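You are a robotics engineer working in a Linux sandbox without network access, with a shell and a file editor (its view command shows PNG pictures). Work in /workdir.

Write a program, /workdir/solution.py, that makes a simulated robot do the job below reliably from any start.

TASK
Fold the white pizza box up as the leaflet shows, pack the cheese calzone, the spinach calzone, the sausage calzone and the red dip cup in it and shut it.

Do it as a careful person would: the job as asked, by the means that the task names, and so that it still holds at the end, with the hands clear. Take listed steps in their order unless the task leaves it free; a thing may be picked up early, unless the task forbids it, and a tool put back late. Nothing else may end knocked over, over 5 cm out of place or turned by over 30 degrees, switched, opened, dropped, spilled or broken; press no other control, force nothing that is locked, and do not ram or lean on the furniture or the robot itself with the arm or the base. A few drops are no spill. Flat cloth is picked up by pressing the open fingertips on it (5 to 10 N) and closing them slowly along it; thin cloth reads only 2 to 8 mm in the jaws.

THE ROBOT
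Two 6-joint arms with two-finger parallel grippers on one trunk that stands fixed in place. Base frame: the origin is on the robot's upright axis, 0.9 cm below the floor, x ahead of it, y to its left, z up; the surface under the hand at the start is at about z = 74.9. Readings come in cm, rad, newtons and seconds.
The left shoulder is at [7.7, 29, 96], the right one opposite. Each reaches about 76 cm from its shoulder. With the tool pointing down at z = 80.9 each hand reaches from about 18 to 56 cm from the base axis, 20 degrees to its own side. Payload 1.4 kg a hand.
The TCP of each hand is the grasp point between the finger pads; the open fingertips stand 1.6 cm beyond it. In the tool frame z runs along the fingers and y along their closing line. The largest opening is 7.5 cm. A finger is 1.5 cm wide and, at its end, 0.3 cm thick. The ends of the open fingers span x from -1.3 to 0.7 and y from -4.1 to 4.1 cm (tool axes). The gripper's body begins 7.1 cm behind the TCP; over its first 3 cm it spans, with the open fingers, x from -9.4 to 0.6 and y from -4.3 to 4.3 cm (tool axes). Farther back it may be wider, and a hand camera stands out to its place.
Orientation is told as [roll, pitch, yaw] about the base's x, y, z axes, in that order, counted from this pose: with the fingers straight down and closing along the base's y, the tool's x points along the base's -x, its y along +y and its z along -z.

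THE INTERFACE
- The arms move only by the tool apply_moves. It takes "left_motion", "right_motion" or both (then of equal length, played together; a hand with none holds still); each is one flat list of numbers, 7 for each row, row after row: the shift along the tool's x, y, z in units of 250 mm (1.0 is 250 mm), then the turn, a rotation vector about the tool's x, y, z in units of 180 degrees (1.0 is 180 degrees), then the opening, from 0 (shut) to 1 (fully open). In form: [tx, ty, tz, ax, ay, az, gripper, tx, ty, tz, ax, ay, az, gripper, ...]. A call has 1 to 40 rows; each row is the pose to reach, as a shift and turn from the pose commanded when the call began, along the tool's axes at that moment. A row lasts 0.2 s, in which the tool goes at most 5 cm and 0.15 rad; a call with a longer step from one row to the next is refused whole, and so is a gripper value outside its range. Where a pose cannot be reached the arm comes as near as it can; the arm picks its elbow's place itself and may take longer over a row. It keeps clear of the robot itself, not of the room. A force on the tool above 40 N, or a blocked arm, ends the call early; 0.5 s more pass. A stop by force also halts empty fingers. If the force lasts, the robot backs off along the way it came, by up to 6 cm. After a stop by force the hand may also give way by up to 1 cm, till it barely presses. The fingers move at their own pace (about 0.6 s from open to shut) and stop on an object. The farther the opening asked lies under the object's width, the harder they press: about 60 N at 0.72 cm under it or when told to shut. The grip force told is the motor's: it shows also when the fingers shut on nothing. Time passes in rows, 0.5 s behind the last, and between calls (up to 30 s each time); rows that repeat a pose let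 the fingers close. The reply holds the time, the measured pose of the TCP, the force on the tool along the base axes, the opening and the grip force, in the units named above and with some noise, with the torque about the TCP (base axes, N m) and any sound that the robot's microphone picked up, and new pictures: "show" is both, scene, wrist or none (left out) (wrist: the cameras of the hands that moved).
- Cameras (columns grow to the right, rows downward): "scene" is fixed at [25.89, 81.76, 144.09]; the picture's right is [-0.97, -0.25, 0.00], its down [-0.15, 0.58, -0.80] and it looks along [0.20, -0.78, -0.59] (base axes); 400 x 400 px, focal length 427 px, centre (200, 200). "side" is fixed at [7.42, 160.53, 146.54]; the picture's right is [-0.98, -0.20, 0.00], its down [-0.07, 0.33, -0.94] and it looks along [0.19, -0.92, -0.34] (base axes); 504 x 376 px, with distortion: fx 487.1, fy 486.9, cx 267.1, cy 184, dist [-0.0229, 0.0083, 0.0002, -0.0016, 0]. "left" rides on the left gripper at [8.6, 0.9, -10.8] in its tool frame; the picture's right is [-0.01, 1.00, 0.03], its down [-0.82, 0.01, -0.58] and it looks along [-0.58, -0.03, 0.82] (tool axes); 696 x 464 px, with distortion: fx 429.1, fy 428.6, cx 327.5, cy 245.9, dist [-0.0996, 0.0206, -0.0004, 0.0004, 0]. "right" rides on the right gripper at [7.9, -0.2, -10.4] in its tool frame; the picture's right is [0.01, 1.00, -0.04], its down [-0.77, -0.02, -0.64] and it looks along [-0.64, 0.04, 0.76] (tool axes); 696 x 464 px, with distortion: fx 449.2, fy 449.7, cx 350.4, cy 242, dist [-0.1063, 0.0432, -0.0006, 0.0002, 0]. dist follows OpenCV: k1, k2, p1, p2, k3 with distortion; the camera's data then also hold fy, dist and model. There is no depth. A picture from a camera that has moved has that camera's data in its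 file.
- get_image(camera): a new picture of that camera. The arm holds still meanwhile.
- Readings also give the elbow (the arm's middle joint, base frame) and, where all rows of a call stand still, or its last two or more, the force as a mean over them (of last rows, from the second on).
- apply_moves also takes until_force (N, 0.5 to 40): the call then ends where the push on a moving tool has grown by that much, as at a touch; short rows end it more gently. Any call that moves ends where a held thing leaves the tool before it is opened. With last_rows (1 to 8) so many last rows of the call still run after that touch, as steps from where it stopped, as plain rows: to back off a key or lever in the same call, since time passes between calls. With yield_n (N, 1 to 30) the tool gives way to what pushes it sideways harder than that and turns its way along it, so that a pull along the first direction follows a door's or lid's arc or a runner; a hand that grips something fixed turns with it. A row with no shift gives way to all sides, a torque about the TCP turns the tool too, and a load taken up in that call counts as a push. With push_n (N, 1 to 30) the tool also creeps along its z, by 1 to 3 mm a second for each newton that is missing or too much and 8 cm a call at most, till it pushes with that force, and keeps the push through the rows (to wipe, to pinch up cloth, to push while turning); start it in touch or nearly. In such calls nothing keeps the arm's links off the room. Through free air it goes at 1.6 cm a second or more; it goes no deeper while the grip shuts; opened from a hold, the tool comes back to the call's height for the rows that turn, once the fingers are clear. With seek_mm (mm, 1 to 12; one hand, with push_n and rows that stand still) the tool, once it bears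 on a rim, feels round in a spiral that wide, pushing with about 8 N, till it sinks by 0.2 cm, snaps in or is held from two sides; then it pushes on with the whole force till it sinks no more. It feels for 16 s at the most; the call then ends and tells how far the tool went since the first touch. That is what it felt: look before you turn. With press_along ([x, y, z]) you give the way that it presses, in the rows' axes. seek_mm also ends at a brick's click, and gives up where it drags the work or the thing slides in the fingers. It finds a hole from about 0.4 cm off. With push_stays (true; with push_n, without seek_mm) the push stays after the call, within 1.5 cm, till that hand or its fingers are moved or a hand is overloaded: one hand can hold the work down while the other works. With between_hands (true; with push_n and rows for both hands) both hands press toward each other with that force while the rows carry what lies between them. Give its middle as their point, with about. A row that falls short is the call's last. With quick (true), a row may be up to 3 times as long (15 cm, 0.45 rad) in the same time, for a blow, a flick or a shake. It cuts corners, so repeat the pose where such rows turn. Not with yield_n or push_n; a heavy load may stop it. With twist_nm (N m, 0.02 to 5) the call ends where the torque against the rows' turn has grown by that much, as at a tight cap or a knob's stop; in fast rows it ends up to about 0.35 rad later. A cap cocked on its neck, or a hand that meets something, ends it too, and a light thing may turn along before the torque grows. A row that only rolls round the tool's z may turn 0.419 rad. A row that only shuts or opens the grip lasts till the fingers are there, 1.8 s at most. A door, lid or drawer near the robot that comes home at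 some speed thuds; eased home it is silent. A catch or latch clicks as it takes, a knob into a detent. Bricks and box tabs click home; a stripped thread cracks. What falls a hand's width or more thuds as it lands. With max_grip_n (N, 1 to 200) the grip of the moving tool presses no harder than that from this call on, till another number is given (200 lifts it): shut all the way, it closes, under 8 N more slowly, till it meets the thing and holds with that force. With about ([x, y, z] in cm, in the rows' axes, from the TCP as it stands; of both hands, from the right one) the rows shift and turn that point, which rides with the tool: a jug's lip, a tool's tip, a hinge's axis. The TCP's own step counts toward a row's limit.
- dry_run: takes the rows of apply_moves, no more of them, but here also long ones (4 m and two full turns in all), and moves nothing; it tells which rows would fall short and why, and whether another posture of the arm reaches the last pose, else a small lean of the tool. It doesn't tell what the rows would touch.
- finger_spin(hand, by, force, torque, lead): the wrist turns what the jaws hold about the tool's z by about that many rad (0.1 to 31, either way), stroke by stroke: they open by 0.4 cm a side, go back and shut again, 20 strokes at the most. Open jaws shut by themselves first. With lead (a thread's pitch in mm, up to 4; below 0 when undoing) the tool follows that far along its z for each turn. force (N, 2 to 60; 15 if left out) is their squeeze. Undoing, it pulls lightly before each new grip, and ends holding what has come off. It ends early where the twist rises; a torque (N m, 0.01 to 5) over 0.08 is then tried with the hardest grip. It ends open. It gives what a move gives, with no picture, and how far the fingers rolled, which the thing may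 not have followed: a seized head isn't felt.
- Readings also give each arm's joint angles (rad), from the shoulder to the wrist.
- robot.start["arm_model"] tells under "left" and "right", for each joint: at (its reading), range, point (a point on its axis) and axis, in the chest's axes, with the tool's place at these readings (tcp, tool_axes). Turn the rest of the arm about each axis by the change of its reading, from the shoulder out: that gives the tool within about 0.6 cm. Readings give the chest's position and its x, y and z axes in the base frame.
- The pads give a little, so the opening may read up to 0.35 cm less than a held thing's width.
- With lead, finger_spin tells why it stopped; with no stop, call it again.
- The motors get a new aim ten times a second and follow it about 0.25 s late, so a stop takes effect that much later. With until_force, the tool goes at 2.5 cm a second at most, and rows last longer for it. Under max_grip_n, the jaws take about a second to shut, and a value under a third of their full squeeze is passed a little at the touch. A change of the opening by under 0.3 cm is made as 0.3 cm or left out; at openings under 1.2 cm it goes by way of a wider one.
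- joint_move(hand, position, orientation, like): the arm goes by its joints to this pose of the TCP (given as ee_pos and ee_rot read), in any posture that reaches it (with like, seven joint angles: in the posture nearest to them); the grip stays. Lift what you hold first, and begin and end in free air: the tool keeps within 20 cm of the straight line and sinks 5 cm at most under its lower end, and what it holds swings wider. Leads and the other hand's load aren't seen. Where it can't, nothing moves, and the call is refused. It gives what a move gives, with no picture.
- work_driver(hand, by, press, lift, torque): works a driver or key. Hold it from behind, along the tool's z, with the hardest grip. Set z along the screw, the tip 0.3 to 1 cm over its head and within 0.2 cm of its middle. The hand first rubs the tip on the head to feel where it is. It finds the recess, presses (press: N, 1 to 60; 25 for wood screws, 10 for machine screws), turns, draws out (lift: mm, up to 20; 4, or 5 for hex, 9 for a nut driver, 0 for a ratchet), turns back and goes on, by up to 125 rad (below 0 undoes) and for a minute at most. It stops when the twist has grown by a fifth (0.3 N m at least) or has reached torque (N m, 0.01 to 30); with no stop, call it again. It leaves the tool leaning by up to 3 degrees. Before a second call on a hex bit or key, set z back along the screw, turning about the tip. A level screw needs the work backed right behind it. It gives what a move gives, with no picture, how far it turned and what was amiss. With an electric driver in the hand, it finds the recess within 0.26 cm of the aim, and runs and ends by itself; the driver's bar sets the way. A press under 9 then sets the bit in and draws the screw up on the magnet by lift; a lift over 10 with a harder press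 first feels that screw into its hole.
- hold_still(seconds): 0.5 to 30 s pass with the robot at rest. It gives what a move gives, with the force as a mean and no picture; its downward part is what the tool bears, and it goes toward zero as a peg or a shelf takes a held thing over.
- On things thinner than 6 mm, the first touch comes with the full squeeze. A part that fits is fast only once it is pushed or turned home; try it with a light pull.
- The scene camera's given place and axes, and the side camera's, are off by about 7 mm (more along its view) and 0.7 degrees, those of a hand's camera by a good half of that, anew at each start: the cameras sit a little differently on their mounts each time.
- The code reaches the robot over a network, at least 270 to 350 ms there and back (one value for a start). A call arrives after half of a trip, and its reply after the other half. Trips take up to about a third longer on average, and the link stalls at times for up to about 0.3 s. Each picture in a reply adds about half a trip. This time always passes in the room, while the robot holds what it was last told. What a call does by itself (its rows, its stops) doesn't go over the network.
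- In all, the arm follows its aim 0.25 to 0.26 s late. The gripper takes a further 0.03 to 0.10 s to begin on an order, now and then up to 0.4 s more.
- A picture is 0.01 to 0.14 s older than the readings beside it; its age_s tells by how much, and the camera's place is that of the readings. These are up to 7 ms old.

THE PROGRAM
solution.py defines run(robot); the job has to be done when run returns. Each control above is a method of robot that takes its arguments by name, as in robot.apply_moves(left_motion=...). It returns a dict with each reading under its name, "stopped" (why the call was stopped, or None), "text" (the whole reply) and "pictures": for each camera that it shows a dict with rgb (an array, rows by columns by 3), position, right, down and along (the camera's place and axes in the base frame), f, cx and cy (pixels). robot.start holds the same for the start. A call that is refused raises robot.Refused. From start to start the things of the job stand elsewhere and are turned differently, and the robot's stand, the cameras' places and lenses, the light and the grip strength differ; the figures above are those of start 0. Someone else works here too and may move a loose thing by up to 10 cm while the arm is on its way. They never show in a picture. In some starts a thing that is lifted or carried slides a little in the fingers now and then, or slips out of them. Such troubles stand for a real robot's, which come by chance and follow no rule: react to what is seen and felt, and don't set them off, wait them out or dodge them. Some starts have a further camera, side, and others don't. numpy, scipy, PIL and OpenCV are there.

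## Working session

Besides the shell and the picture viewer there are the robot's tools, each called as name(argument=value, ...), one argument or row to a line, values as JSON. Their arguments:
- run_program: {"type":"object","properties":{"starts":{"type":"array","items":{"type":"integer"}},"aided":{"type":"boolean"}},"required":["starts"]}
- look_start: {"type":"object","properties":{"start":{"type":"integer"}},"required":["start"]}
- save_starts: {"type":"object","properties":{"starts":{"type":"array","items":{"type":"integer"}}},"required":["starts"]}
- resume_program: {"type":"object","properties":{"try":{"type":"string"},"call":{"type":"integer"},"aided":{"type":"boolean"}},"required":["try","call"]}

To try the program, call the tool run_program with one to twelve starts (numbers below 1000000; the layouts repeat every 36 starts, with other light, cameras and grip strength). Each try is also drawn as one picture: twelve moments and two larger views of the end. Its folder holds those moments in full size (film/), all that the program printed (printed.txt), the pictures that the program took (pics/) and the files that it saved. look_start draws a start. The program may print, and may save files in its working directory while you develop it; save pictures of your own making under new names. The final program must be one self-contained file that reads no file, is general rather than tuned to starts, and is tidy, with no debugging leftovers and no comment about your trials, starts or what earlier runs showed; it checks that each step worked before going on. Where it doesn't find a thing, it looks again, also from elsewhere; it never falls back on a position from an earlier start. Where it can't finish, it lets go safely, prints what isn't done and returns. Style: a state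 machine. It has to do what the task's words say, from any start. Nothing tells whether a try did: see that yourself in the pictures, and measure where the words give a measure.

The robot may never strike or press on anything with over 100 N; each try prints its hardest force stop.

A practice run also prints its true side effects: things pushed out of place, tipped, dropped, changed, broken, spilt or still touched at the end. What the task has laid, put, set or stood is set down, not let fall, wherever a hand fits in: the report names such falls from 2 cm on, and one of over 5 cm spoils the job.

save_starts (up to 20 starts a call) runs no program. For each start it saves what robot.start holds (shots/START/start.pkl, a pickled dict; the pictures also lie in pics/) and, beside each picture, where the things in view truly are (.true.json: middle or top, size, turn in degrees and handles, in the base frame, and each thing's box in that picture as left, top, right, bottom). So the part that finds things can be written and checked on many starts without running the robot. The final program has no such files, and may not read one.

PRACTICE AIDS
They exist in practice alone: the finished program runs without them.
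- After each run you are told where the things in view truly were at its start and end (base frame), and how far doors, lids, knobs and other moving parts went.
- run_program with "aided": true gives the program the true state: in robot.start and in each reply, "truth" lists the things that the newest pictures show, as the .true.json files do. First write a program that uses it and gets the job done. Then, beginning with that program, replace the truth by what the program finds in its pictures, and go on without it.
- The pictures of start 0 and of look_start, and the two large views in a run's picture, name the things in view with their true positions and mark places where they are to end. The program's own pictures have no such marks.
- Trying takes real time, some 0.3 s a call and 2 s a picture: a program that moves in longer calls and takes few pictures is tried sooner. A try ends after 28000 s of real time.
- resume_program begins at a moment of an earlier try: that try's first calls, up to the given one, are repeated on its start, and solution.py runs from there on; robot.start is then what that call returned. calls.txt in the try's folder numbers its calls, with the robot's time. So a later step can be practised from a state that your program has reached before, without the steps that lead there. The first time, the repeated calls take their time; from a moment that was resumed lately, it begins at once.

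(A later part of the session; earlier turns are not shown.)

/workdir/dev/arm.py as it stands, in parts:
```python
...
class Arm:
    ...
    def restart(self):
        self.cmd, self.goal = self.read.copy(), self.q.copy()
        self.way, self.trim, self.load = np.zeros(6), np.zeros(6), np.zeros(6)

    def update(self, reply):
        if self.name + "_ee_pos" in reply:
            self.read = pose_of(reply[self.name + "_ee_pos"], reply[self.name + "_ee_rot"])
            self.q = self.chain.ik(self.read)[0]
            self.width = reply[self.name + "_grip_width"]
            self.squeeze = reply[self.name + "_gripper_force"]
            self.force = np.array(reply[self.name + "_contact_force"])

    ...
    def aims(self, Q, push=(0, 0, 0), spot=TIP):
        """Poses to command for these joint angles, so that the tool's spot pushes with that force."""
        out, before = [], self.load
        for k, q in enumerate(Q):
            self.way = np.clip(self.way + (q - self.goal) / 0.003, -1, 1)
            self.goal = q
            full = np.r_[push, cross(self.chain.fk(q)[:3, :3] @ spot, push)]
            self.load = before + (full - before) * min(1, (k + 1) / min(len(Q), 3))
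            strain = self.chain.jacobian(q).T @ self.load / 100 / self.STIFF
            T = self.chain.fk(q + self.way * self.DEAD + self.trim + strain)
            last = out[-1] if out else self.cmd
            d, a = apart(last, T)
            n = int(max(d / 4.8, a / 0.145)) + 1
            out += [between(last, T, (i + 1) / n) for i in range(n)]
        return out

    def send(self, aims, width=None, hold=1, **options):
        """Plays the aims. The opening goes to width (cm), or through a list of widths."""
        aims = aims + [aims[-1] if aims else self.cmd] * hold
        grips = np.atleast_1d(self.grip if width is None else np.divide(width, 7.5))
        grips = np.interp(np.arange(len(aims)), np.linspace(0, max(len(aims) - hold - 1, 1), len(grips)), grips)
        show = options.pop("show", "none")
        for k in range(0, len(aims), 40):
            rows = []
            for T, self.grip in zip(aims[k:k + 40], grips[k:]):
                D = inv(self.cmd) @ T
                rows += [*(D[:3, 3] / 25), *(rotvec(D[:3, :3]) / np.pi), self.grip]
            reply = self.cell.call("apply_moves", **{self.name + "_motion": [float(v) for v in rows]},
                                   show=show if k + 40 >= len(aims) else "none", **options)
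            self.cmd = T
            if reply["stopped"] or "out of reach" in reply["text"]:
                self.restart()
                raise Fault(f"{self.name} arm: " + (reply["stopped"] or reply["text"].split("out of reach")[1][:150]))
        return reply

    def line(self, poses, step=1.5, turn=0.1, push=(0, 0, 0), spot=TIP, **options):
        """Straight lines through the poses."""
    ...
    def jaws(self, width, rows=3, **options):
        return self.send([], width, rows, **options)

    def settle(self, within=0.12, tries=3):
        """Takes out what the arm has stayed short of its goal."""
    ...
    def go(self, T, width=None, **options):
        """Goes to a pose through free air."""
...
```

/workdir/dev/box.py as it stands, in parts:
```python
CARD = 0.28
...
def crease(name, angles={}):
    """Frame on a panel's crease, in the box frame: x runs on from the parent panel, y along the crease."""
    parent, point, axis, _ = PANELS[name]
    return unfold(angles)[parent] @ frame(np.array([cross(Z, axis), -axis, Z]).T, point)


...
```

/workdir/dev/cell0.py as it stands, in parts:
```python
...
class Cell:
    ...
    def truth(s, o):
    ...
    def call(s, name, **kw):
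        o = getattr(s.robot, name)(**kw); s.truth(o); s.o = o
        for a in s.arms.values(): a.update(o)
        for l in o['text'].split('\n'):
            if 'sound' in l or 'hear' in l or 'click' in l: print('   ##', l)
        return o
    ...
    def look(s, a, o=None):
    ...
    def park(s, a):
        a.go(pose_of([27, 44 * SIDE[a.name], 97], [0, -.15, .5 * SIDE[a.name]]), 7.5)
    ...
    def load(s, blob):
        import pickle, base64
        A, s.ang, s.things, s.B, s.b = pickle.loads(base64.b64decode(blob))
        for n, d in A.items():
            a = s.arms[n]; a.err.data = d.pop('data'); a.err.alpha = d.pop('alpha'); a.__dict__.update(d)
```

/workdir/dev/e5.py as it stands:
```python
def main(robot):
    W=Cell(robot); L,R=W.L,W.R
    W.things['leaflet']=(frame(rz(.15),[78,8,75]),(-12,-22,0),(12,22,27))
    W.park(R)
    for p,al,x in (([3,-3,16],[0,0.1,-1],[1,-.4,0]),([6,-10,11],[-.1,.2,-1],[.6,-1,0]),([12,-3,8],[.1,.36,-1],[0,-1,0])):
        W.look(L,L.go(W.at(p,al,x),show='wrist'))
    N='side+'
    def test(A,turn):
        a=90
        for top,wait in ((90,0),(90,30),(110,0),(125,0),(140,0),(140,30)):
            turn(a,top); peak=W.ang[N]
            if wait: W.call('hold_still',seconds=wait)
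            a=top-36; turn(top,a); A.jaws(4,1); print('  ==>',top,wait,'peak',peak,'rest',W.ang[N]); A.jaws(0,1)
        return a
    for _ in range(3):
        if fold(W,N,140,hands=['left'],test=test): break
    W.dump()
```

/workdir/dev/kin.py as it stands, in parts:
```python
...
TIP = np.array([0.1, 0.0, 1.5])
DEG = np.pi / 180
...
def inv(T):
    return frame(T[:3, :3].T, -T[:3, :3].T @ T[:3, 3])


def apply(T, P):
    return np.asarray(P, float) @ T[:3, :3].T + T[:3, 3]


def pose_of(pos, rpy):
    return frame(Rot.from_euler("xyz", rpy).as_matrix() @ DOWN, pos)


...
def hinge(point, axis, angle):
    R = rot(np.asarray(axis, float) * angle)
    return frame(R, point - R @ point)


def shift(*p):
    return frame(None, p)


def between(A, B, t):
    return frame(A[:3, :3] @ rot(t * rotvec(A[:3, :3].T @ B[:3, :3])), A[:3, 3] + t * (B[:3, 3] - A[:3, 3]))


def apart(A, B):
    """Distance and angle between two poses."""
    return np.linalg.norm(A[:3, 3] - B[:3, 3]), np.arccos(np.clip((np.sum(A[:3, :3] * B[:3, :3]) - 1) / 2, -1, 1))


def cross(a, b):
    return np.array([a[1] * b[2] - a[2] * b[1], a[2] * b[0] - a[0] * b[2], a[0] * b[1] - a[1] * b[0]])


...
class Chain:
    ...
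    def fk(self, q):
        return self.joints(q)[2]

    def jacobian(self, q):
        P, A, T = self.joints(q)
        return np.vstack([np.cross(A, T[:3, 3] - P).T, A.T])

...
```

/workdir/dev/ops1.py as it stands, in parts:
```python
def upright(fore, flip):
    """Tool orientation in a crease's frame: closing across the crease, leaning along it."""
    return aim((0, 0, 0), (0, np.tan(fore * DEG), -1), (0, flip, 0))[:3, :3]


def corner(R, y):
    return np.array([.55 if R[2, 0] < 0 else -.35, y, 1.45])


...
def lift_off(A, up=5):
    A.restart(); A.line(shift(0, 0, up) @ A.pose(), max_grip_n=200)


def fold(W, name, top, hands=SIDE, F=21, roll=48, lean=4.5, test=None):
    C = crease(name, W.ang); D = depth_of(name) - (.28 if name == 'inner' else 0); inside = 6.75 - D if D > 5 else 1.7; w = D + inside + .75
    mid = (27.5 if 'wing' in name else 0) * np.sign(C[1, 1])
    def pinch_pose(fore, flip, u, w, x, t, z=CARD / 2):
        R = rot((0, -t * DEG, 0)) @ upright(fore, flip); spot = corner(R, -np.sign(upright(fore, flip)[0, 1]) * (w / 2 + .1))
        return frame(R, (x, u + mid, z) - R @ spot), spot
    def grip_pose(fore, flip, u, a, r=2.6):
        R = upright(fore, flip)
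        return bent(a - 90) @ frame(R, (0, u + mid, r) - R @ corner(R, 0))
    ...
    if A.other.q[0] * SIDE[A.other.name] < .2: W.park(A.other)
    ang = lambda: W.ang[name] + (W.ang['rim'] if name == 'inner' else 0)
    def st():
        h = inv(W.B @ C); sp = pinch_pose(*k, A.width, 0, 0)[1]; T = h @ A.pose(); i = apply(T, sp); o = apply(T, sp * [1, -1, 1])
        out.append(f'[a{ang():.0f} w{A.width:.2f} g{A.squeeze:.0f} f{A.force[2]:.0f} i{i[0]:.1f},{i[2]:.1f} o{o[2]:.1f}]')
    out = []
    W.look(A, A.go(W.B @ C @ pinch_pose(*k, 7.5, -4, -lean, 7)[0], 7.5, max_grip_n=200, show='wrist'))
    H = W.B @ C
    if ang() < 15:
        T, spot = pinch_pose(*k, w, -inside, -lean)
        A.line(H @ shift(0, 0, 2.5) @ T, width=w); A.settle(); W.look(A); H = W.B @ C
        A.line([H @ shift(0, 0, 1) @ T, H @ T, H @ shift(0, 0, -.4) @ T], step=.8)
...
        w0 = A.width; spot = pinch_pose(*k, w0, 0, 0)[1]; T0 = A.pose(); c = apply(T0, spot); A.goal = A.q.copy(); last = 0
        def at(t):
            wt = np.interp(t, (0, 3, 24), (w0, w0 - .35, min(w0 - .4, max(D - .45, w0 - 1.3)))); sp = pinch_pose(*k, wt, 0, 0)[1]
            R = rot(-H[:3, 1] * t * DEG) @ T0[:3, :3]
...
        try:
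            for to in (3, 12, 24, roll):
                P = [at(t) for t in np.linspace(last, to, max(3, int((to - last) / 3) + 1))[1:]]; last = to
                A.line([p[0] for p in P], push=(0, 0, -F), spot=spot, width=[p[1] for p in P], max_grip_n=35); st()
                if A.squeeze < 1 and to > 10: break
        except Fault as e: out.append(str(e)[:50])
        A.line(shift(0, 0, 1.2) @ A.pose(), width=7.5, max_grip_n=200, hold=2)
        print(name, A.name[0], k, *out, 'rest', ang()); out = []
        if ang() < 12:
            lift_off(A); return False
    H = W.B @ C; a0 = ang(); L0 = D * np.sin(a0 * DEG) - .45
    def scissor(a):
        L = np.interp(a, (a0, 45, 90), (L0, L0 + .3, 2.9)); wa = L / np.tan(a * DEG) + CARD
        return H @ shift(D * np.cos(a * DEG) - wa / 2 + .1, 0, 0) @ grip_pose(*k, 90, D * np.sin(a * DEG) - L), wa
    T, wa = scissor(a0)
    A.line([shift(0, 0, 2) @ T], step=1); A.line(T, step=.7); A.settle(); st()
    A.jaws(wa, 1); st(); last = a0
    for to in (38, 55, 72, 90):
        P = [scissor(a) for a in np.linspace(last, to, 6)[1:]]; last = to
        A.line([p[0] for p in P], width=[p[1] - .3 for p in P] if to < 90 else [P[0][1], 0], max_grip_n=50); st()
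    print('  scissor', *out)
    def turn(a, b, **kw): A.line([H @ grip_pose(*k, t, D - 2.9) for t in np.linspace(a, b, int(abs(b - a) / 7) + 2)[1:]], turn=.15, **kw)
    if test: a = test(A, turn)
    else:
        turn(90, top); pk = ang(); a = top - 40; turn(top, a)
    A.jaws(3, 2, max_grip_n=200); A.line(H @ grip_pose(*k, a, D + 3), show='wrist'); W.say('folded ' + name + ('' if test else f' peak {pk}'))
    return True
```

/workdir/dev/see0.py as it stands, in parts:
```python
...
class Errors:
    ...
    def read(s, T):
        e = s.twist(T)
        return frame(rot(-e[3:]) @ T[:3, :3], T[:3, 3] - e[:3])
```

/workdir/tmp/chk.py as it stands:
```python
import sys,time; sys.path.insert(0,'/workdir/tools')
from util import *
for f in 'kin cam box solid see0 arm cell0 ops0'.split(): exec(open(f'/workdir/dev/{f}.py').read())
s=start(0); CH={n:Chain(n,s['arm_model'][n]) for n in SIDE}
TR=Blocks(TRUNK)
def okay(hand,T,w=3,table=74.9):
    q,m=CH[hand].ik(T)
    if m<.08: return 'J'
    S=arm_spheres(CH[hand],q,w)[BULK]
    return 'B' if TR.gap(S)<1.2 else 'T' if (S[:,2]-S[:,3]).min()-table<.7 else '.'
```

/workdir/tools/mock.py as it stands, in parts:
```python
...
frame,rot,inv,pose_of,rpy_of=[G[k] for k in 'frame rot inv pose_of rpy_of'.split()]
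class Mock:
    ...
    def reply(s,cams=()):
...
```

```bash
cd /workdir && python3 - <<'E'
s=open('dev/ops1.py').read()
a=s.index("        A.goal = A.q.copy(); A.trim *= 0; A.send(A.aims([A.goal] * 3, (0, 0, -F), spot * [1, -.2, 1])); st()")
b=s.index("        w0 = A.width; spot")
s=s[:a]+"""        A.goal = A.q.copy(); A.trim *= 0; A.send(A.aims([A.goal] * 3, (0, 0, -F), spot * [1, -.1, 1])); st()
        A.goal = A.q.copy(); A.send(A.aims([A.goal] * 2, (0, 0, -F), spot * [1, .45, 1]))
        A.jaws(D - .4, 2, max_grip_n=11); st()
"""+s[b:]
s=s.replace("wt = np.interp(t, (0, 3, 24), (w0, w0 - .3, D - .05))","wt = np.interp(t, (0, 3, 24), (w0, w0 - .35, min(w0 - .4, max(D - .45, w0 - 1.3))))")
s=s.replace("return frame(R, c + H[:3, 0] * (w0 - wt) - R @ sp), wt","return frame(R, c + H[:3, 0] * max(0, w0 - wt - .25) - R @ sp), wt")
s=s.replace("width=[p[1] for p in P]); st()\n                if A.squeeze","width=[p[1] for p in P], max_grip_n=35); st()\n                if A.squeeze")
open('dev/ops1.py','w').write(s)
E
./mk kin cam box solid see0 arm cell0 ops1 e5; python3 tools/mock.py 17 | grep -v '^look\|no mount' | cut -c1-100
```

```text
side+ l (30, -1, -3) [a0 w7.50 g10 f0 i1.9,-4.5 o-4.3] [a0 w4.92 g10 f0 i5.6,-6.8 o-6.3] [a0 w4.57 g
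side+ l (30, -1, -3) [a0 w7.50 g10 f0 i2.3,-4.7 o-4.5] [a0 w4.92 g10 f0 i6.6,-7.2 o-6.6] [a0 w4.57 g
side+ l (30, -1, -3) [a0 w7.50 g10 f0 i2.1,-4.4 o-4.2] [a0 w4.92 g10 f0 i6.2,-6.6 o-6.2] [a0 w4.57 g
dump 45
calls 45 cpu 1.6
```

run_program(
  starts=[17],
  aided=true,
)

```text
start 17: the program ran to its end; ended at 79 s after 40 calls; force stops 0; side effects: calzone box right side is still touched; picture: runs/024_start17/film.png
truly, at the start (base frame, cm): white pizza box middle [43.9, 6.2, 75.1], turned -168.0 degrees; cheese calzone middle [25.9, 32.6, 76.0], turned -116.0 degrees; white pizza box inside top [43.9, 6.0, 75.2], turned -168.0 degrees; spinach calzone middle [46.2, 42.5, 76.0], turned 97.0 degrees; sausage calzone middle [65.9, -33.4, 76.0], turned -55.0 degrees; red dip cup middle [38.4, -35.6, 76.2], turned -74.0 degrees; white pizza box right back ear middle [34.1, -9.4, 75.1], turned to 0.0 degrees (shut 90.0, open 0.0); white pizza box front wall middle [41.1, 19.2, 75.1], turned to -0.0 degrees (shut 90.0, open 0.0); white pizza box right front ear middle [28.6, 16.5, 75.1], turned to -0.0 degrees (shut 90.0, open 0.0); white pizza box wall top middle [40.4, 22.2, 75.1], turned to -0.0 degrees (shut 90.0, open 0.0); white pizza box inner wall middle [39.8, 25.0, 75.1], turned to 0.0 degrees (shut 90.0, open 0.0); white pizza box right side middle [31.3, 3.5, 75.1], turned to 0.0 degrees (shut 90.0, open 0.0); white pizza box right lid wing middle [37.8, -22.2, 75.1], turned to 0.0 degrees (shut 90.0, open 0.0); white pizza box back wall middle [46.6, -6.8, 75.1], turned to -0.0 degrees (shut 90.0, open 0.0); white pizza box left front ear middle [53.6, 21.8, 75.1], turned to -0.0 degrees (shut 90.0, open 0.0); white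 pizza box lid middle [49.3, -19.3, 75.1], turned to 0.0 degrees (shut 90.0, open 0.0)
truly, at the end (base frame, cm): white pizza box middle [44.1, 6.0, 75.1], turned -169.0 degrees; cheese calzone middle [25.9, 32.6, 76.0], turned -116.0 degrees; white pizza box inside top [44.1, 5.8, 75.3], turned -169.0 degrees; spinach calzone middle [46.2, 42.5, 76.0], turned 97.0 degrees; sausage calzone middle [65.9, -33.4, 76.0], turned -55.0 degrees; red dip cup middle [38.4, -35.6, 76.2], turned -74.0 degrees; white pizza box right side middle [32.0, 3.5, 76.6], turned to 33.0 degrees (shut 90.0, open 0.0); white pizza box right front ear middle [29.4, 16.5, 76.6], turned to 0.0 degrees (shut 90.0, open 0.0); white pizza box right back ear middle [34.6, -9.5, 76.6], turned to 0.0 degrees (shut 90.0, open 0.0); white pizza box front wall middle [41.5, 19.1, 75.1], turned to 0.0 degrees (shut 90.0, open 0.0); white pizza box back wall middle [46.8, -7.1, 75.1], turned to -0.0 degrees (shut 90.0, open 0.0); white pizza box wall top middle [40.9, 22.0, 75.1], turned to -0.0 degrees (shut 90.0, open 0.0); white pizza box inner wall middle [40.3, 24.9, 75.1], turned to -0.0 degrees (shut 90.0, open 0.0); white pizza box left side middle [56.7, 8.5, 75.1], turned to 0.0 degrees (shut 90.0, open 0.0); white pizza box right lid wing middle [37.8, -22.3, 75.2], turned to 0.0 degrees (shut 90.0, open 0.0); white pizza box left front ear middle [54.0, 21.5, 75.1], turned to 0.0 degrees (shut 90.0, open 0.0)
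truly, parts that move: white pizza box right back ear turns from 90 (shut) to 0 (open) degrees: 0 at the start, 0 to 0 on the way, 0 at the end; white pizza box front wall turns from 90 (shut) to 0 (open) degrees: -0 at the start, -0 to 0.1 on the way, 0 at the end; white pizza box right front ear turns from 90 (shut) to 0 (open) degrees: -0 at the start, -0 to -0 on the way, 0 at the end; white pizza box wall top turns from 90 (shut) to 0 (open) degrees: -0 at the start, -0 to -0 on the way, -0 at the end; white pizza box inner wall turns from 90 (shut) to 0 (open) degrees: 0 at the start, 0 to 0 on the way, -0 at the end; white pizza box right side turns from 90 (shut) to 0 (open) degrees: 0 at the start, 0 to 51.4 on the way, 33 at the end; white pizza box right lid wing turns from 90 (shut) to 0 (open) degrees: 0 at the start, 0 to 0 on the way, 0 at the end; white pizza box back wall turns from 90 (shut) to 0 (open) degrees: -0 at the start, -0 to 0.1 on the way, -0 at the end
side+ l (30, -1, -3) [a0 w7.47 g0 f27 i-1.1,-0.1 o-0.6] [a0 w6.45 g12 f29 i-0.9,-0.4 o-0.6] [a2 w6.42 g15 f28 i-1.0,-0.3 o-0.3] [a13 w5.88 g12 f28 i-0.7,-0.2 o0.8] [a4 w5.10 g0 f27 i-0.2,0.1 o2.0] rest 4.4
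side+ l (30, -1, 0) [a4 w7.47 g0 f20 i-1.3,0.3 o-0.3] [a4 w5.64 g9 f21 i-0.7,0.1 o-0.2] [a7 w5.55 g13 f17 i-0.6,0.1 o0.1] [a16 w5.34 g11 f19 i-0.5,0.2 o1.1] [a28 w5.07 g10 f18 i-0.4,0.4 o2.2] [a51 w4.95 g4 f20 i-0.6,0.7 o4.3] rest 21.9
  File "solution.py", line 822, in main
    if fold(W,N,140,hands=['left'],test=test): break
  File "solution.py", line 797, in fold
    A.line([p[0] for p in P], width=[p[1] - .3 for p in P] if to < 90 else [P[0][1], 0], max_grip_n=50); st()
  File "solution.py", line 544, in line
    return self.send(self.aims(Q, push, spot), **options)
  File "solution.py", line 529, in send
    raise Fault(f"{self.name} arm: " + (reply["stopped"] or reply["text"].split("out of reach")[1][:150]))
<run_path>.Fault: left arm: stopped in row 6 (left hand): the held thing left the tool; the commanded pose is now the measured one
calls 40 cpu 1.0
```

```bash
cd /workdir && cat > tmp/f.py <<'E'
exec(open('/workdir/tmp/chk.py').read())
d,a,b=sys.argv[1],int(sys.argv[2]),int(sys.argv[3]); h=sys.argv[4] if len(sys.argv)>4 else 'left'; names=sys.argv[5:] or ['side+']
L=pickle.load(open(sorted(glob.glob(f'runs/{d}*'))[0]+'/log.pkl','rb'))
class W: ang={}; B=None; things={}
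for e in L[:b]:
    o=e['out']; Cell.truth(W,o)
    if e['n']>=a and h+'_ee_pos' in o:
        T=inv(W.B)@pose_of(o[h+'_ee_pos'],o[h+'_ee_rot']); m=e['kw'].get(h+'_motion',[0])
        print(e['n'],len(m)//7,o['clock'],'tip',apply(T,TIP).round(1),'z',T[:3,2].round(2),'F',(W.B[:3,:3].T@o[h+'_contact_force']).round(0),'w',round(m[-1]*7.5,2),o[h+'_grip_width'],'g',o[h+'_gripper_force'],[W.ang.get(n) for n in names],W.b['centre'],W.b['tilt'],(o['stopped'] or '')[:40])
E
python3 tmp/f.py 024 30 42
```

```text
30 3 60.0 tip [12.3 -1.2 -0.1] z [ 0.03  0.45 -0.89] F [ 5. -2. 17.] w 5.29 5.55 g 12.6 [7.0] [43.1, 5.9, 75.1] 0 
31 4 61.6 tip [12.3 -1.1  0.6] z [ 0.17  0.45 -0.88] F [ 7. -1. 19.] w 5.11 5.34 g 11.2 [16.3] [43.1, 5.9, 75.1] 0 
32 5 63.5 tip [12.2 -0.9  1.3] z [ 0.34  0.46 -0.82] F [ 7.  0. 18.] w 4.87 5.07 g 10.4 [27.6] [43.1, 5.9, 75.1] 0 
33 9 66.1 tip [11.2 -0.6  2.7] z [ 0.63  0.47 -0.62] F [ 6.  2. 20.] w 4.87 4.95 g 4.0 [51.4] [43.1, 5.9, 75.1] 0 
34 5 68.0 tip [11.4  0.1  5.1] z [ 0.61  0.47 -0.64] F [-0. -0. -2.] w 7.5 7.44 g 0.1 [21.9] [43.7, 6.3, 75.1] 0 
35 9 70.7 tip [12.3 -0.4  3.2] z [ 0.02  0.48 -0.88] F [-4.  2. -1.] w 7.5 7.44 g 0.0 [21.9] [43.7, 6.3, 75.1] 0 
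36 4 72.3 tip [12.2 -0.5  1.1] z [ 0.01  0.48 -0.88] F [-1. -1.  2.] w 7.5 7.44 g 0.1 [21.9] [43.7, 6.3, 75.1] 0 
37 2 73.6 tip [12.9 -0.5  0.2] z [ 0.03  0.47 -0.88] F [-2.  0.  2.] w 7.5 7.44 g 0.1 [21.9] [43.7, 6.3, 75.1] 0 
38 2 74.8 tip [13.1 -0.4  0.2] z [ 0.04  0.47 -0.88] F [-1. -1.  2.] w 7.5 7.47 g 0.0 [21.9] [43.7, 6.3, 75.1] 0 
39 1 76.3 tip [12.9 -0.3  0.5] z [ 0.05  0.49 -0.87] F [-0. -2.  3.] w 4.1 4.08 g 1.8 [25.9] [43.5, 6.1, 75.1] 0 
40 6 79.1 tip [13.4 -0.2  1.7] z [ 0.05  0.5  -0.86] F [-0. -0. -0.] w 2.21 2.22 g 2.2 [33.0] [44.1, 6.0, 75.1] 0 stopped in row 6 (left hand): the held t
```

```bash
cd /workdir && cat > dev/e8.py <<'E'
def main(robot):
    W=Cell(robot); L,R=W.L,W.R
    W.park(R)
    for p,al,x in (([3,-3,16],[0,0.1,-1],[1,-.4,0]),([6,-10,11],[-.1,.2,-1],[.6,-1,0]),([12,-3,8],[.1,.36,-1],[0,-1,0]),([12,0,8],[.1,.1,-1],[0,-1,0])):
        W.look(L,L.go(W.at(p,al,x),show='wrist'))
    name='side+'; C=crease(name); A=L; D=5.32; inside=1.3; w=7.4; F=20
    def pose(fore, flip, u, w, lean=4):
        R = rot((0, lean * DEG, 0)) @ upright(fore, flip); spot = corner(R, -np.sign(R[0, 1]) * (w / 2 + .1))
        return frame(R, (-inside, u, CARD / 2) - R @ spot), spot
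    for fore in (0,12,28):
      for G in (5,8,12,18):
        k=(fore,-1,0); T,spot=pose(*k,w); top=10.5
        try:
            H=W.B@C
            A.line(H @ shift(0, 0, 3) @ T, width=w, max_grip_n=200,hold=2); A.settle()
            A.line([H @ shift(0, 0, 1) @ T, H @ T, H @ shift(0, 0, -.4) @ T], step=.8)
            A.goal = A.q.copy(); A.trim *= 0; A.send(A.aims([A.goal] * 3, (0, 0, -F), spot * [1, -.1, 1]))
            A.goal = A.q.copy(); A.send(A.aims([A.goal] * 2, (0, 0, -F), spot * [1, .45, 1]))
            A.jaws(D-1.2, 3, max_grip_n=G); w0 = A.width; g0=A.squeeze; a0=W.ang[name]
            spot = pose(*k, A.width)[1]; T0 = A.pose(); c = apply(T0, spot); A.goal = A.q.copy(); xi=apply(inv(W.B@C),c)[0]
            A.line([hinge(c, -H[:3, 1], top * DEG * (i + 1) / 3) @ T0 for i in range(3)], turn=.15, push=(0, 0, -F), spot=spot,hold=0); out=[]
            for t in (0,.5,2,6):
                if t: W.call('hold_still',seconds=t)
                dz=(apply(A.pose(),spot*[1,-1,1])-apply(A.pose(),spot))[2]-(apply(T0,spot*[1,-1,1])-apply(T0,spot))[2]
                out.append(f'{W.ang[name]:.1f}/{np.degrees(np.arcsin(dz/D)):.1f} g{A.squeeze:.0f}')
            print(fore,G,f'a0 {a0} f {A.force[2]:.0f} xi {xi:.1f} w {w0} {A.width} g {g0:.0f} |',*out,sep=' ')
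        except Fault as e: print(fore,G,str(e)[:90])
        A.jaws(7.5, 1, max_grip_n=200); A.restart(); A.line(shift(0, 0, 3) @ A.pose())
    W.look(L,L.go(W.at([12,0,8],[.1,.1,-1],[0,-1,0]),show='wrist'))
E
./mk kin cam box solid see0 arm cell0 ops1 e8; python3 tools/mock.py 17 | grep -v '^look\|no mount' | cut -c1-100 | tail -4
```

```text
28 8 a0 0.0 f 0 xi 6.1 w 4.12 4.12 g 10 | 0.0/9.2 g10 0.0/9.2 g10 0.0/9.2 g10 0.0/9.2 g10
28 12 a0 0.0 f 0 xi 6.1 w 4.12 4.12 g 10 | 0.0/9.2 g10 0.0/9.2 g10 0.0/9.2 g10 0.0/9.2 g10
28 18 a0 0.0 f 0 xi 6.1 w 4.12 4.12 g 10 | 0.0/9.2 g10 0.0/9.2 g10 0.0/9.2 g10 0.0/9.2 g10
calls 149 cpu 1.1
```

run_program(
  starts=[17],
  aided=true,
)

```text
start 17: the program ran to its end; ended at 237 s after 115 calls; force stops 5, the hardest at 49 N; side effects: none; picture: runs/025_start17/film.png
truly, at the start (base frame, cm): white pizza box middle [43.9, 6.2, 75.1], turned -168.0 degrees; cheese calzone middle [25.9, 32.6, 76.0], turned -116.0 degrees; white pizza box inside top [43.9, 6.0, 75.2], turned -168.0 degrees; spinach calzone middle [46.2, 42.5, 76.0], turned 97.0 degrees; sausage calzone middle [65.9, -33.4, 76.0], turned -55.0 degrees; red dip cup middle [38.4, -35.6, 76.2], turned -74.0 degrees; white pizza box right back ear middle [34.1, -9.4, 75.1], turned to 0.0 degrees (shut 90.0, open 0.0); white pizza box front wall middle [41.1, 19.2, 75.1], turned to -0.0 degrees (shut 90.0, open 0.0); white pizza box right front ear middle [28.6, 16.5, 75.1], turned to -0.0 degrees (shut 90.0, open 0.0); white pizza box wall top middle [40.4, 22.2, 75.1], turned to -0.0 degrees (shut 90.0, open 0.0); white pizza box inner wall middle [39.8, 25.0, 75.1], turned to 0.0 degrees (shut 90.0, open 0.0); white pizza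 box right side middle [31.3, 3.5, 75.1], turned to 0.0 degrees (shut 90.0, open 0.0); white pizza box right lid wing middle [37.8, -22.2, 75.1], turned to 0.0 degrees (shut 90.0, open 0.0); white pizza box back wall middle [46.6, -6.8, 75.1], turned to -0.0 degrees (shut 90.0, open 0.0); white pizza box left front ear middle [53.6, 21.8, 75.1], turned to -0.0 degrees (shut 90.0, open 0.0); white pizza box lid middle [49.3, -19.3, 75.1], turned to 0.0 degrees (shut 90.0, open 0.0)
truly, at the end (base frame, cm): white pizza box middle [39.4, 8.0, 75.1], turned -167.0 degrees; cheese calzone middle [25.9, 32.6, 76.0], turned -116.0 degrees; white pizza box inside top [39.4, 7.8, 75.2], turned -167.0 degrees; spinach calzone middle [46.2, 42.5, 76.0], turned 97.0 degrees; sausage calzone middle [65.9, -33.4, 76.0], turned -55.0 degrees; red dip cup middle [38.4, -35.6, 76.2], turned -74.0 degrees; white pizza box right side middle [26.9, 5.2, 75.1], turned to 0.0 degrees (shut 90.0, open 0.0); white pizza box right front ear middle [24.0, 18.1, 75.1], turned to 0.0 degrees (shut 90.0, open 0.0); white pizza box right back ear middle [29.8, -7.7, 75.1], turned to 0.1 degrees (shut 90.0, open 0.0); white pizza box front wall middle [36.5, 21.0, 75.1], turned to 0.0 degrees (shut 90.0, open 0.0); white pizza box back wall middle [42.3, -5.0, 75.1], turned to -0.0 degrees (shut 90.0, open 0.0); white pizza box wall top middle [35.8, 23.9, 75.1], turned to 0.0 degrees (shut 90.0, open 0.0); white pizza box inner wall middle [35.2, 26.8, 75.1], turned to 0.0 degrees (shut 90.0, open 0.0); white pizza box left side middle [51.9, 10.8, 75.1], turned to -0.0 degrees (shut 90.0, open 0.0); white pizza box right lid wing middle [33.7, -20.4, 75.1], turned to 0.0 degrees (shut 90.0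, open 0.0); white pizza box left front ear middle [49.0, 23.7, 75.1], turned to 0.0 degrees (shut 90.0, open 0.0)
truly, parts that move: white pizza box right back ear turns from 90 (shut) to 0 (open) degrees: 0 at the start, 0 to 0.1 on the way, 0.1 at the end; white pizza box front wall turns from 90 (shut) to 0 (open) degrees: -0 at the start, -0 to 0.1 on the way, 0 at the end; white pizza box right front ear turns from 90 (shut) to 0 (open) degrees: -0 at the start, -0 to -0 on the way, 0 at the end; white pizza box wall top turns from 90 (shut) to 0 (open) degrees: -0 at the start, -0 to -0 on the way, 0 at the end; white pizza box inner wall turns from 90 (shut) to 0 (open) degrees: 0 at the start, 0 to 0 on the way, 0 at the end; white pizza box right side turns from 90 (shut) to 0 (open) degrees: 0 at the start, 0 to 10.4 on the way, 0 at the end; white pizza box right lid wing turns from 90 (shut) to 0 (open) degrees: 0 at the start, 0 to 0 on the way, 0 at the end; white pizza box back wall turns from 90 (shut) to 0 (open) degrees: -0 at the start, -0 to -0 on the way, -0 at the end
0 5 a0 0.0 f 21 xi -0.7 w 6.6 4.2 g 3 | 0.0/11.4 g0 0.0/11.5 g0 0.0/11.7 g0 0.0/11.7 g0
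0 8 left arm: stopped in row 5 (left hand): the force on the tool passed its limit at 46 N (th
0 12 a0 0.0 f 26 xi -0.2 w 5.34 5.28 g 13 | 8.7/8.8 g12 9.0/9.1 g12 9.0/9.1 g12 9.0/9.1 g11
0 18 left arm: stopped in row 4 (left hand): the force on the tool passed its limit at 44 N (th
12 5 a0 0.0 f 27 xi -0.9 w 7.23 4.14 g 4 | 0.0/11.2 g0 0.0/10.8 g0 0.0/10.8 g0 0.0/10.8 g0
12 8 left arm: stopped in row 5 (left hand): the force on the tool passed its limit at 46 N (th
12 12 a0 -0.0 f 27 xi -0.7 w 6.0 5.94 g 10 | 10.1/10.2 g8 10.4/10.5 g7 10.4/10.5 g7 10.4/10.5 g16
12 18 left arm: stopped in row 4 (left hand): the force on the tool passed its limit at 45 N (th
28 5 a0 0.0 f 25 xi -0.9 w 7.26 4.02 g 5 | 0.0/11.8 g0 0.0/11.5 g0 0.0/11.5 g0 0.0/11.5 g0
28 8 left arm: stopped in row 5 (left hand): the force on the tool passed its limit at 49 N (th
28 12 left arm: , approached as far as the arm can: row 3 (row 3: the arm would meet the robot's
    main(r)
  File "solution.py", line 834, in main
    A.jaws(7.5, 1, max_grip_n=200); A.restart(); A.line(shift(0, 0, 3) @ A.pose())
  File "solution.py", line 544, in line
    return self.send(self.aims(Q, push, spot), **options)
  File "solution.py", line 529, in send
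    raise Fault(f"{self.name} arm: " + (reply["stopped"] or reply["text"].split("out of reach")[1][:150]))
<run_path>.Fault: left arm: , approached as far as the arm can: row 1 (row 1: the arm would meet the robot's body; short by 2.6 cm and 0.017 rad)
right_ee_pos: [26.74, -44.34, 97
calls 115 cpu 1.0
```

```bash
cd /workdir && python3 - <<'E'
s=open('dev/arm.py').read()
s=s.replace('''    def update(self, reply):''','''    def accept(self):
        """Takes the place where the arm has got to as its goal."""
        self.goal, self.trim = self.q.copy(), np.zeros(6)

    def update(self, reply):''')
s=s.replace('''            self.cmd = T
            if reply["stopped"] or''','''            self.cmd = T
            if "held thing left" in (reply["stopped"] or "") and loose:
                self.cmd = self.read.copy()
                done = int(reply["stopped"].split("row ")[1].split()[0])
                rest = self.join(aims[min(k + done, len(aims) - 1):])
                return self.send(rest, grips[min(k + done, len(aims) - 1):] * 7.5, 0, loose, show=show, **options)
            if reply["stopped"] or''')
s=s.replace("def send(self, aims, width=None, hold=1, **options):","def send(self, aims, width=None, hold=1, loose=False, **options):")
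s=s.replace('''            T = self.chain.fk(q + self.way * self.DEAD + self.trim + strain)
            last = out[-1] if out else self.cmd
            d, a = apart(last, T)
            n = int(max(d / 4.8, a / 0.145)) + 1
            out += [between(last, T, (i + 1) / n) for i in range(n)]
        return out
''','''            out.append(self.chain.fk(q + self.way * self.DEAD + self.trim + strain))
        return self.join(out)

    def join(self, aims):
        """Fills in aims where a step would be too long for one row."""
        out = []
        for A, B in zip([self.cmd] + aims, aims):
            d, a = apart(A, B)
            n = int(max(d / 4.8, a / 0.145)) + 1
            out += [between(A, B, (i + 1) / n) for i in range(n)]
        return out
''')
open('dev/arm.py','w').write(s)
s=open('dev/ops1.py').read()
s=s.replace("A.restart(); A.line(shift(0, 0, up)","A.accept(); A.line(shift(0, 0, up)")
s=s.replace("spot * [1, .45, 1]))\n        A.jaws(D - .4, 2, max_grip_n=11); st()","spot * [1, .6, 1]))\n        A.jaws(D - .38, 1, max_grip_n=200); st()")
a=s.index("        def at(t):"); b=s.index("        try:\n            for to in (3, 12")
s=s[:a]+"""        def at(t):
            return hinge(c, -H[:3, 1], t * DEG) @ T0, D - (.38 if t < 5 else .7)
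"""+s[b:]
s=s.replace("for to in (3, 12, 24, roll):","for to in (4, 13, 24, roll):").replace("width=[p[1] for p in P], max_grip_n=35); st()","width=[p[1] for p in P], max_grip_n=200); st()")
s=s.replace("else [P[0][1], 0], max_grip_n=50); st()","else [P[0][1], 0], max_grip_n=200, push=(0, 0, -6), loose=True); st()")
s=s.replace("    print('  scissor', *out)\n","    print('  scissor', *out); A.accept(); r = apply(inv(H) @ A.pose(), corner(A.pose(), 0)); H = H @ shift(r[0], 0, 0); r = r[2]\n").replace("grip_pose(*k, t, D - 2.9)","grip_pose(*k, t, r)")
open('dev/ops1.py','w').write(s)
E
./mk kin cam box solid see0 arm cell0 ops1 e5; python3 tools/mock.py 17 | grep -v '^look\|no mount' | cut -c1-100 | tail -4
```

```text
side+ l (30, -1, -3) [a0 w7.50 g10 f0 i1.9,-4.5 o-4.3] [a0 w4.94 g10 f0 i5.8,-6.8 o-6.3] [a0 w4.94 g
side+ l (30, -1, -3) [a0 w7.50 g10 f0 i1.9,-4.5 o-4.3] [a0 w4.94 g10 f0 i5.8,-6.8 o-6.3] [a0 w4.94 g
dump 43
calls 43 cpu 1.4
```

run_program(
  starts=[17],
  aided=true,
)

```text
start 17: the program ran to its end; ended at 62 s after 34 calls; force stops 0; side effects: none; picture: runs/026_start17/film.png
truly, at the start (base frame, cm): white pizza box middle [43.9, 6.2, 75.1], turned -168.0 degrees; cheese calzone middle [25.9, 32.6, 76.0], turned -116.0 degrees; white pizza box inside top [43.9, 6.0, 75.2], turned -168.0 degrees; spinach calzone middle [46.2, 42.5, 76.0], turned 97.0 degrees; sausage calzone middle [65.9, -33.4, 76.0], turned -55.0 degrees; red dip cup middle [38.4, -35.6, 76.2], turned -74.0 degrees; white pizza box right back ear middle [34.1, -9.4, 75.1], turned to 0.0 degrees (shut 90.0, open 0.0); white pizza box front wall middle [41.1, 19.2, 75.1], turned to -0.0 degrees (shut 90.0, open 0.0); white pizza box right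 front ear middle [28.6, 16.5, 75.1], turned to -0.0 degrees (shut 90.0, open 0.0); white pizza box wall top middle [40.4, 22.2, 75.1], turned to -0.0 degrees (shut 90.0, open 0.0); white pizza box inner wall middle [39.8, 25.0, 75.1], turned to 0.0 degrees (shut 90.0, open 0.0); white pizza box right side middle [31.3, 3.5, 75.1], turned to 0.0 degrees (shut 90.0, open 0.0); white pizza box right lid wing middle [37.8, -22.2, 75.1], turned to 0.0 degrees (shut 90.0, open 0.0); white pizza box back wall middle [46.6, -6.8, 75.1], turned to -0.0 degrees (shut 90.0, open 0.0); white pizza box left front ear middle [53.6, 21.8, 75.1], turned to -0.0 degrees (shut 90.0, open 0.0); white pizza box lid middle [49.3, -19.3, 75.1], turned to 0.0 degrees (shut 90.0, open 0.0)
truly, at the end (base frame, cm): white pizza box middle [49.8, 5.9, 75.1], turned -170.0 degrees; cheese calzone middle [25.9, 32.6, 76.0], turned -116.0 degrees; white pizza box inside top [49.8, 5.7, 75.2], turned -170.0 degrees; spinach calzone middle [46.2, 42.5, 76.0], turned 97.0 degrees; sausage calzone middle [68.6, -34.1, 76.0], turned -77.0 degrees; red dip cup middle [38.4, -35.6, 76.2], turned -74.0 degrees; white pizza box right side middle [37.7, 3.8, 76.7], turned to 36.5 degrees (shut 90.0, open 0.0); white pizza box right front ear middle [35.5, 16.9, 76.7], turned to 0.0 degrees (shut 90.0, open 0.0); white pizza box right back ear middle [39.9, -9.2, 76.7], turned to 0.2 degrees (shut 90.0, open 0.0); white pizza box front wall middle [47.6, 19.0, 75.1], turned to 0.3 degrees (shut 90.0, open 0.0); white pizza box wall top middle [47.1, 22.0, 75.1], turned to -0.0 degrees (shut 90.0, open 0.0); white pizza box inner wall middle [46.6, 24.9, 75.1], turned to -0.0 degrees (shut 90.0, open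 0.0); white pizza box back wall middle [52.0, -7.3, 75.1], turned to 0.0 degrees (shut 90.0, open 0.0); white pizza box left side middle [62.4, 8.0, 75.1], turned to 0.1 degrees (shut 90.0, open 0.0); white pizza box right lid wing middle [42.6, -22.2, 75.1], turned to 0.2 degrees (shut 90.0, open 0.0); white pizza box left front ear middle [60.2, 21.1, 75.1], turned to 0.1 degrees (shut 90.0, open 0.0)
truly, parts that move: white pizza box right back ear turns from 90 (shut) to 0 (open) degrees: 0 at the start, 0 to 0.2 on the way, 0.2 at the end; white pizza box front wall turns from 90 (shut) to 0 (open) degrees: -0 at the start, -0 to 0.3 on the way, 0.3 at the end; white pizza box right front ear turns from 90 (shut) to 0 (open) degrees: -0 at the start, -0 to 0.1 on the way, 0 at the end; white pizza box wall top turns from 90 (shut) to 0 (open) degrees: -0 at the start, -0 to -0 on the way, -0 at the end; white pizza box inner wall turns from 90 (shut) to 0 (open) degrees: 0 at the start, 0 to 0 on the way, -0 at the end; white pizza box right side turns from 90 (shut) to 0 (open) degrees: 0 at the start, 0 to 67.3 on the way, 36.5 at the end; white pizza box right lid wing turns from 90 (shut) to 0 (open) degrees: 0 at the start, 0 to 0.2 on the way, 0.2 at the end; white pizza box back wall turns from 90 (shut) to 0 (open) degrees: -0 at the start, -0 to -0 on the way, 0 at the end
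side+ l (30, -1, -3) [a0 w7.47 g0 f27 i-1.1,-0.1 o-0.6] [a0 w5.22 g13 f29 i0.2,-0.4 o-0.6] [a3 w5.13 g11 f29 i0.2,-0.3 o-0.2] [a13 w4.98 g19 f28 i0.2,-0.1 o0.8] [a24 w4.86 g12 f28 i0.1,0.1 o2.0] [a48 w4.86 g11 f25 i-0.3,0.8 o4.4] rest 19.3
  scissor [a19 w7.47 g0 f-3 i-0.9,0.6 o0.5] [a20 w4.05 g0 f-2 i1.0,0.7 o0.6] [a30 w2.04 g7 f-0 i2.5,1.7 o1.7] [a37 w1.53 g20 f4 i2.5,2.3 o2.2] [a46 w1.05 g21 f9 i2.5,2.9 o2.9] [a55 w0.72 g40 f16 i2.1,3.5 o3.5]
  ==> 90 0 peak 67.3 rest 36.9
  File "solution.py", line 829, in test
    turn(a,top); peak=W.ang[N]
  File "solution.py", line 811, in turn
    def turn(a, b, **kw): A.line([H @ grip_pose(*k, t, r) for t in np.linspace(a, b, int(abs(b - a) / 7) + 2)[1:]], turn=.15, **kw)
  File "solution.py", line 558, in line
    return self.send(self.aims(Q, push, spot), **options)
  File "solution.py", line 543, in send
    raise Fault(f"{self.name} arm: " + (reply["stopped"] or reply["text"].split("out of reach")[1][:150]))
<run_path>.Fault: left arm: stopped in row 7 (left hand): the held thing left the tool; the commanded pose is now the measured one
calls 34 cpu 0.7
```

```bash
cd /workdir && python3 - <<'E'
s=open('dev/ops1.py').read()
a=s.index("    if ang() < 15:"); b=s.index("    def turn(a, b")
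s=s[:a]+"""    T, spot = pinch_pose(*k, w, -inside, -lean)
    A.line(H @ shift(0, 0, 2.5) @ T, width=w); A.settle(); W.look(A); H = W.B @ C
    A.line([H @ shift(0, 0, 1) @ T, H @ T, H @ shift(0, 0, -.4) @ T], step=.8)
    A.accept(); A.send(A.aims([A.goal] * 3, (0, 0, -F), spot * [1, -.1, 1]))
    A.accept(); A.send(A.aims([A.goal] * 2, (0, 0, -F), spot * [1, .6, 1]))
    A.jaws(D - .38, 1); st(); A.accept()
    tip = lambda w: pinch_pose(*k, w, 0, 0)[1]
    T0 = A.pose(); c = apply(T0, tip(A.width))
    def at(t, w):
        R = rot(-H[:3, 1] * t * DEG) @ T0[:3, :3]
        return frame(R, c - R @ tip(w))
    def stroke(P, share=1, **kw):
        A.line([at(t, w) for t, w in P], push=(0, 0, -F), spot=tip(P[-1][1]) * [1, share, 1], width=[w for _, w in P], loose=True, **kw)
    rest = 0
    for n in range(5):
        w1 = D * np.cos(rest * DEG) + .14 * np.sin(rest * DEG) - .38
        if n: stroke([(0, D + .6), (0, w1 + .3), (0, w1)], .7)
        stroke([(t, w1 - .32 * (t > 5)) for t in np.arange(3, roll + 1, 3.5)]); st()
        if A.squeeze > 2: rest = rest + 18
        stroke([(roll, D + .6)], hold=0); stroke([(t, D + .6) for t in np.linspace(roll, 0, 9)[1:]], .3); st()
        if rest > 30: break
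    print(name, A.name[0], k, *out); out = []
    if rest < 30:
        lift_off(A); return False
    a0 = 35; L0 = D * np.sin(a0 * DEG) - .15; H = frame(H[:3, :3], c - H[:3, :3] @ (0, k[2] + mid, CARD / 2))
    def scissor(a):
        wa = L0 / np.tan(a * DEG) + CARD
        return H @ shift(D * np.cos(a * DEG) - wa / 2 + .1, 0, 0) @ grip_pose(*k, 90, D * np.sin(a * DEG) - L0), wa
    last = a0
    for to in (50, 68, 90):
        P = [scissor(a) for a in np.linspace(last, to, 5)[1:]]; last = to
        A.line([p[0] for p in P], width=[p[1] - .3 for p in P] if to < 90 else [P[0][1], 0], push=(0, 0, -8), loose=True); st()
    print('  scissor', *out); A.accept(); r = apply(inv(H) @ A.pose(), corner(A.pose(), 0)); H = H @ shift(r[0], 0, 0); r = r[2] - .1
"""+s[b:]
open('dev/ops1.py','w').write(s)
E
./mk kin cam box solid see0 arm cell0 ops1 e5; python3 tools/mock.py 17 | grep -v '^look\|no mount' | cut -c1-100 | tail -4
```

```text
  File "solution.py", line 557, in line
    raise Fault(f"{self.name} arm: the way is out of its range {Q[room.argmin()].round(2)}")
Fault: left arm: the way is out of its range [-1.12  0.99  2.98 -1.54 -0.38  0.56]
calls 22 cpu 0.8
```

run_program(
  starts=[17],
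  aided=true,
)

```text
start 17: the program ran to its end; ended at 27 s after 15 calls; force stops 1, the hardest at 41 N; side effects: none; picture: runs/027_start17/film.png
truly, at the start (base frame, cm): white pizza box middle [43.9, 6.2, 75.1], turned -168.0 degrees; cheese calzone middle [25.9, 32.6, 76.0], turned -116.0 degrees; white pizza box inside top [43.9, 6.0, 75.2], turned -168.0 degrees; spinach calzone middle [46.2, 42.5, 76.0], turned 97.0 degrees; sausage calzone middle [65.9, -33.4, 76.0], turned -55.0 degrees; red dip cup middle [38.4, -35.6, 76.2], turned -74.0 degrees; white pizza box right back ear middle [34.1, -9.4, 75.1], turned to 0.0 degrees (shut 90.0, open 0.0); white pizza box front wall middle [41.1, 19.2, 75.1], turned to -0.0 degrees (shut 90.0, open 0.0); white pizza box right front ear middle [28.6, 16.5, 75.1], turned to -0.0 degrees (shut 90.0, open 0.0); white pizza box wall top middle [40.4, 22.2, 75.1], turned to -0.0 degrees (shut 90.0, open 0.0); white pizza box inner wall middle [39.8, 25.0, 75.1], turned to 0.0 degrees (shut 90.0, open 0.0); white pizza box right side middle [31.3, 3.5, 75.1], turned to 0.0 degrees (shut 90.0, open 0.0); white pizza box right lid wing middle [37.8, -22.2, 75.1], turned to 0.0 degrees (shut 90.0, open 0.0); white pizza box back wall middle [46.6, -6.8, 75.1], turned to -0.0 degrees (shut 90.0, open 0.0); white pizza box left front ear middle [53.6, 21.8, 75.1], turned to -0.0 degrees (shut 90.0, open 0.0); white pizza box lid middle [49.3, -19.3, 75.1], turned to 0.0 degrees (shut 90.0, open 0.0)
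truly, at the end (base frame, cm): white pizza box middle [44.1, 6.1, 75.1], turned -167.0 degrees; cheese calzone middle [25.9, 32.6, 76.0], turned -116.0 degrees; white pizza box inside top [44.1, 6.0, 75.2], turned -167.0 degrees; spinach calzone middle [46.2, 42.5, 76.0], turned 97.0 degrees; sausage calzone middle [66.1, -33.5, 76.0], turned -55.0 degrees; red dip cup middle [38.4, -35.6, 76.2], turned -74.0 degrees; white pizza box right side middle [31.6, 3.3, 75.1], turned to 0.6 degrees (shut 90.0, open 0.0); white pizza box right front ear middle [28.7, 16.3, 75.1], turned to 0.3 degrees (shut 90.0, open 0.0); white pizza box front wall middle [41.2, 19.1, 75.1], turned to 0.1 degrees (shut 90.0, open 0.0); white pizza box right back ear middle [34.5, -9.6, 75.1], turned to 0.0 degrees (shut 90.0, open 0.0); white pizza box wall top middle [40.5, 22.0, 75.1], turned to -0.0 degrees (shut 90.0, open 0.0); white pizza box inner wall middle [39.9, 24.9, 75.1], turned to -0.0 degrees (shut 90.0, open 0.0); white pizza box back wall middle [47.0, -6.9, 75.1], turned to -0.0 degrees (shut 90.0, open 0.0); white pizza box left side middle [56.6, 8.9, 75.1], turned to 0.0 degrees (shut 90.0, open 0.0); white pizza box left front ear middle [53.7, 21.8, 75.1], turned to 0.1 degrees (shut 90.0, open 0.0); white pizza box right lid wing middle [38.3, -22.3, 75.1], turned to 0.0 degrees (shut 90.0, open 0.0)
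truly, parts that move: white pizza box right back ear turns from 90 (shut) to 0 (open) degrees: 0 at the start, 0 to 0 on the way, 0 at the end; white pizza box front wall turns from 90 (shut) to 0 (open) degrees: -0 at the start, -0 to 0.1 on the way, 0.1 at the end; white pizza box right front ear turns from 90 (shut) to 0 (open) degrees: -0 at the start, -0 to 0.3 on the way, 0.3 at the end; white pizza box wall top turns from 90 (shut) to 0 (open) degrees: -0 at the start, -0 to -0 on the way, -0 at the end; white pizza box inner wall turns from 90 (shut) to 0 (open) degrees: 0 at the start, 0 to 0 on the way, -0 at the end; white pizza box right side turns from 90 (shut) to 0 (open) degrees: 0 at the start, 0 to 1.5 on the way, 0.6 at the end; white pizza box right lid wing turns from 90 (shut) to 0 (open) degrees: 0 at the start, 0 to 0 on the way, 0 at the end; white pizza box back wall turns from 90 (shut) to 0 (open) degrees: -0 at the start, -0 to -0 on the way, -0 at the end
  File "solution.py", line 797, in fold
    stroke([(t, w1 - .32 * (t > 5)) for t in np.arange(3, roll + 1, 3.5)]); st()
  File "solution.py", line 792, in stroke
    A.line([at(t, w) for t, w in P], push=(0, 0, -F), spot=tip(P[-1][1]) * [1, share, 1], width=[w for _, w in P], loose=True, **kw)
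  File "solution.py", line 558, in line
    return self.send(self.aims(Q, push, spot), **options)
  File "solution.py", line 543, in send
    raise Fault(f"{self.name} arm: " + (reply["stopped"] or reply["text"].split("out of reach")[1][:150]))
<run_path>.Fault: left arm: stopped in row 3 (left hand): the force on the tool passed its limit at 41 N (the readings are from after the stop); the commanded pose is now the measured one
calls 15 cpu 0.6
```

```bash
cd /workdir && python3 - <<'E'
s=open('dev/arm.py').read()
a=s.index("        out, before = [], self.load"); b=s.index("    def join(")
s=s[:a]+'''        out, before = [], self.load
        for k, q in enumerate(Q):
            way = np.clip(self.way + (q - self.goal) / 0.003, -1, 1)
            full = np.r_[push, cross(self.chain.fk(q)[:3, :3] @ spot, push)]
            load = before + (full - before) * min(1, (k + 1) / min(len(Q), 3))
            # Under a hard push the motors take up their friction slowly, or the force read jumps.
            n = int(np.abs(way - self.way)[:3].max() / 0.6) + 1 if np.linalg.norm(push) > 10 else 1
            for t in np.arange(1, n + 1) / n:
                p, w, f = (a + t * (b - a) for a, b in ((self.goal, q), (self.way, way), (self.load, load)))
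                strain = self.chain.jacobian(p).T @ f / 100 / self.STIFF
                out.append(self.chain.fk(p + w * self.DEAD + self.trim + strain))
            self.goal, self.way, self.load = q, way, load
        return self.join(out)

'''+s[b:]
open('dev/arm.py','w').write(s)
s=open('dev/ops1.py').read()
s=s.replace("F=21, roll=48","F=19, roll=48")
open('dev/ops1.py','w').write(s)
s=open('dev/e5.py').read()
s=s.replace("        if fold(W,N,140,hands=['left'],test=test): break","""        try:
            if fold(W,N,140,hands=['left'],test=test): break
        except Fault as e: print(robot.n, str(e)[:80]); L.jaws(7.5,1); lift_off(L)""")
open('dev/e5.py','w').write(s)
E
./mk kin cam box solid see0 arm cell0 ops1 e5
```

```text
(no output)
```

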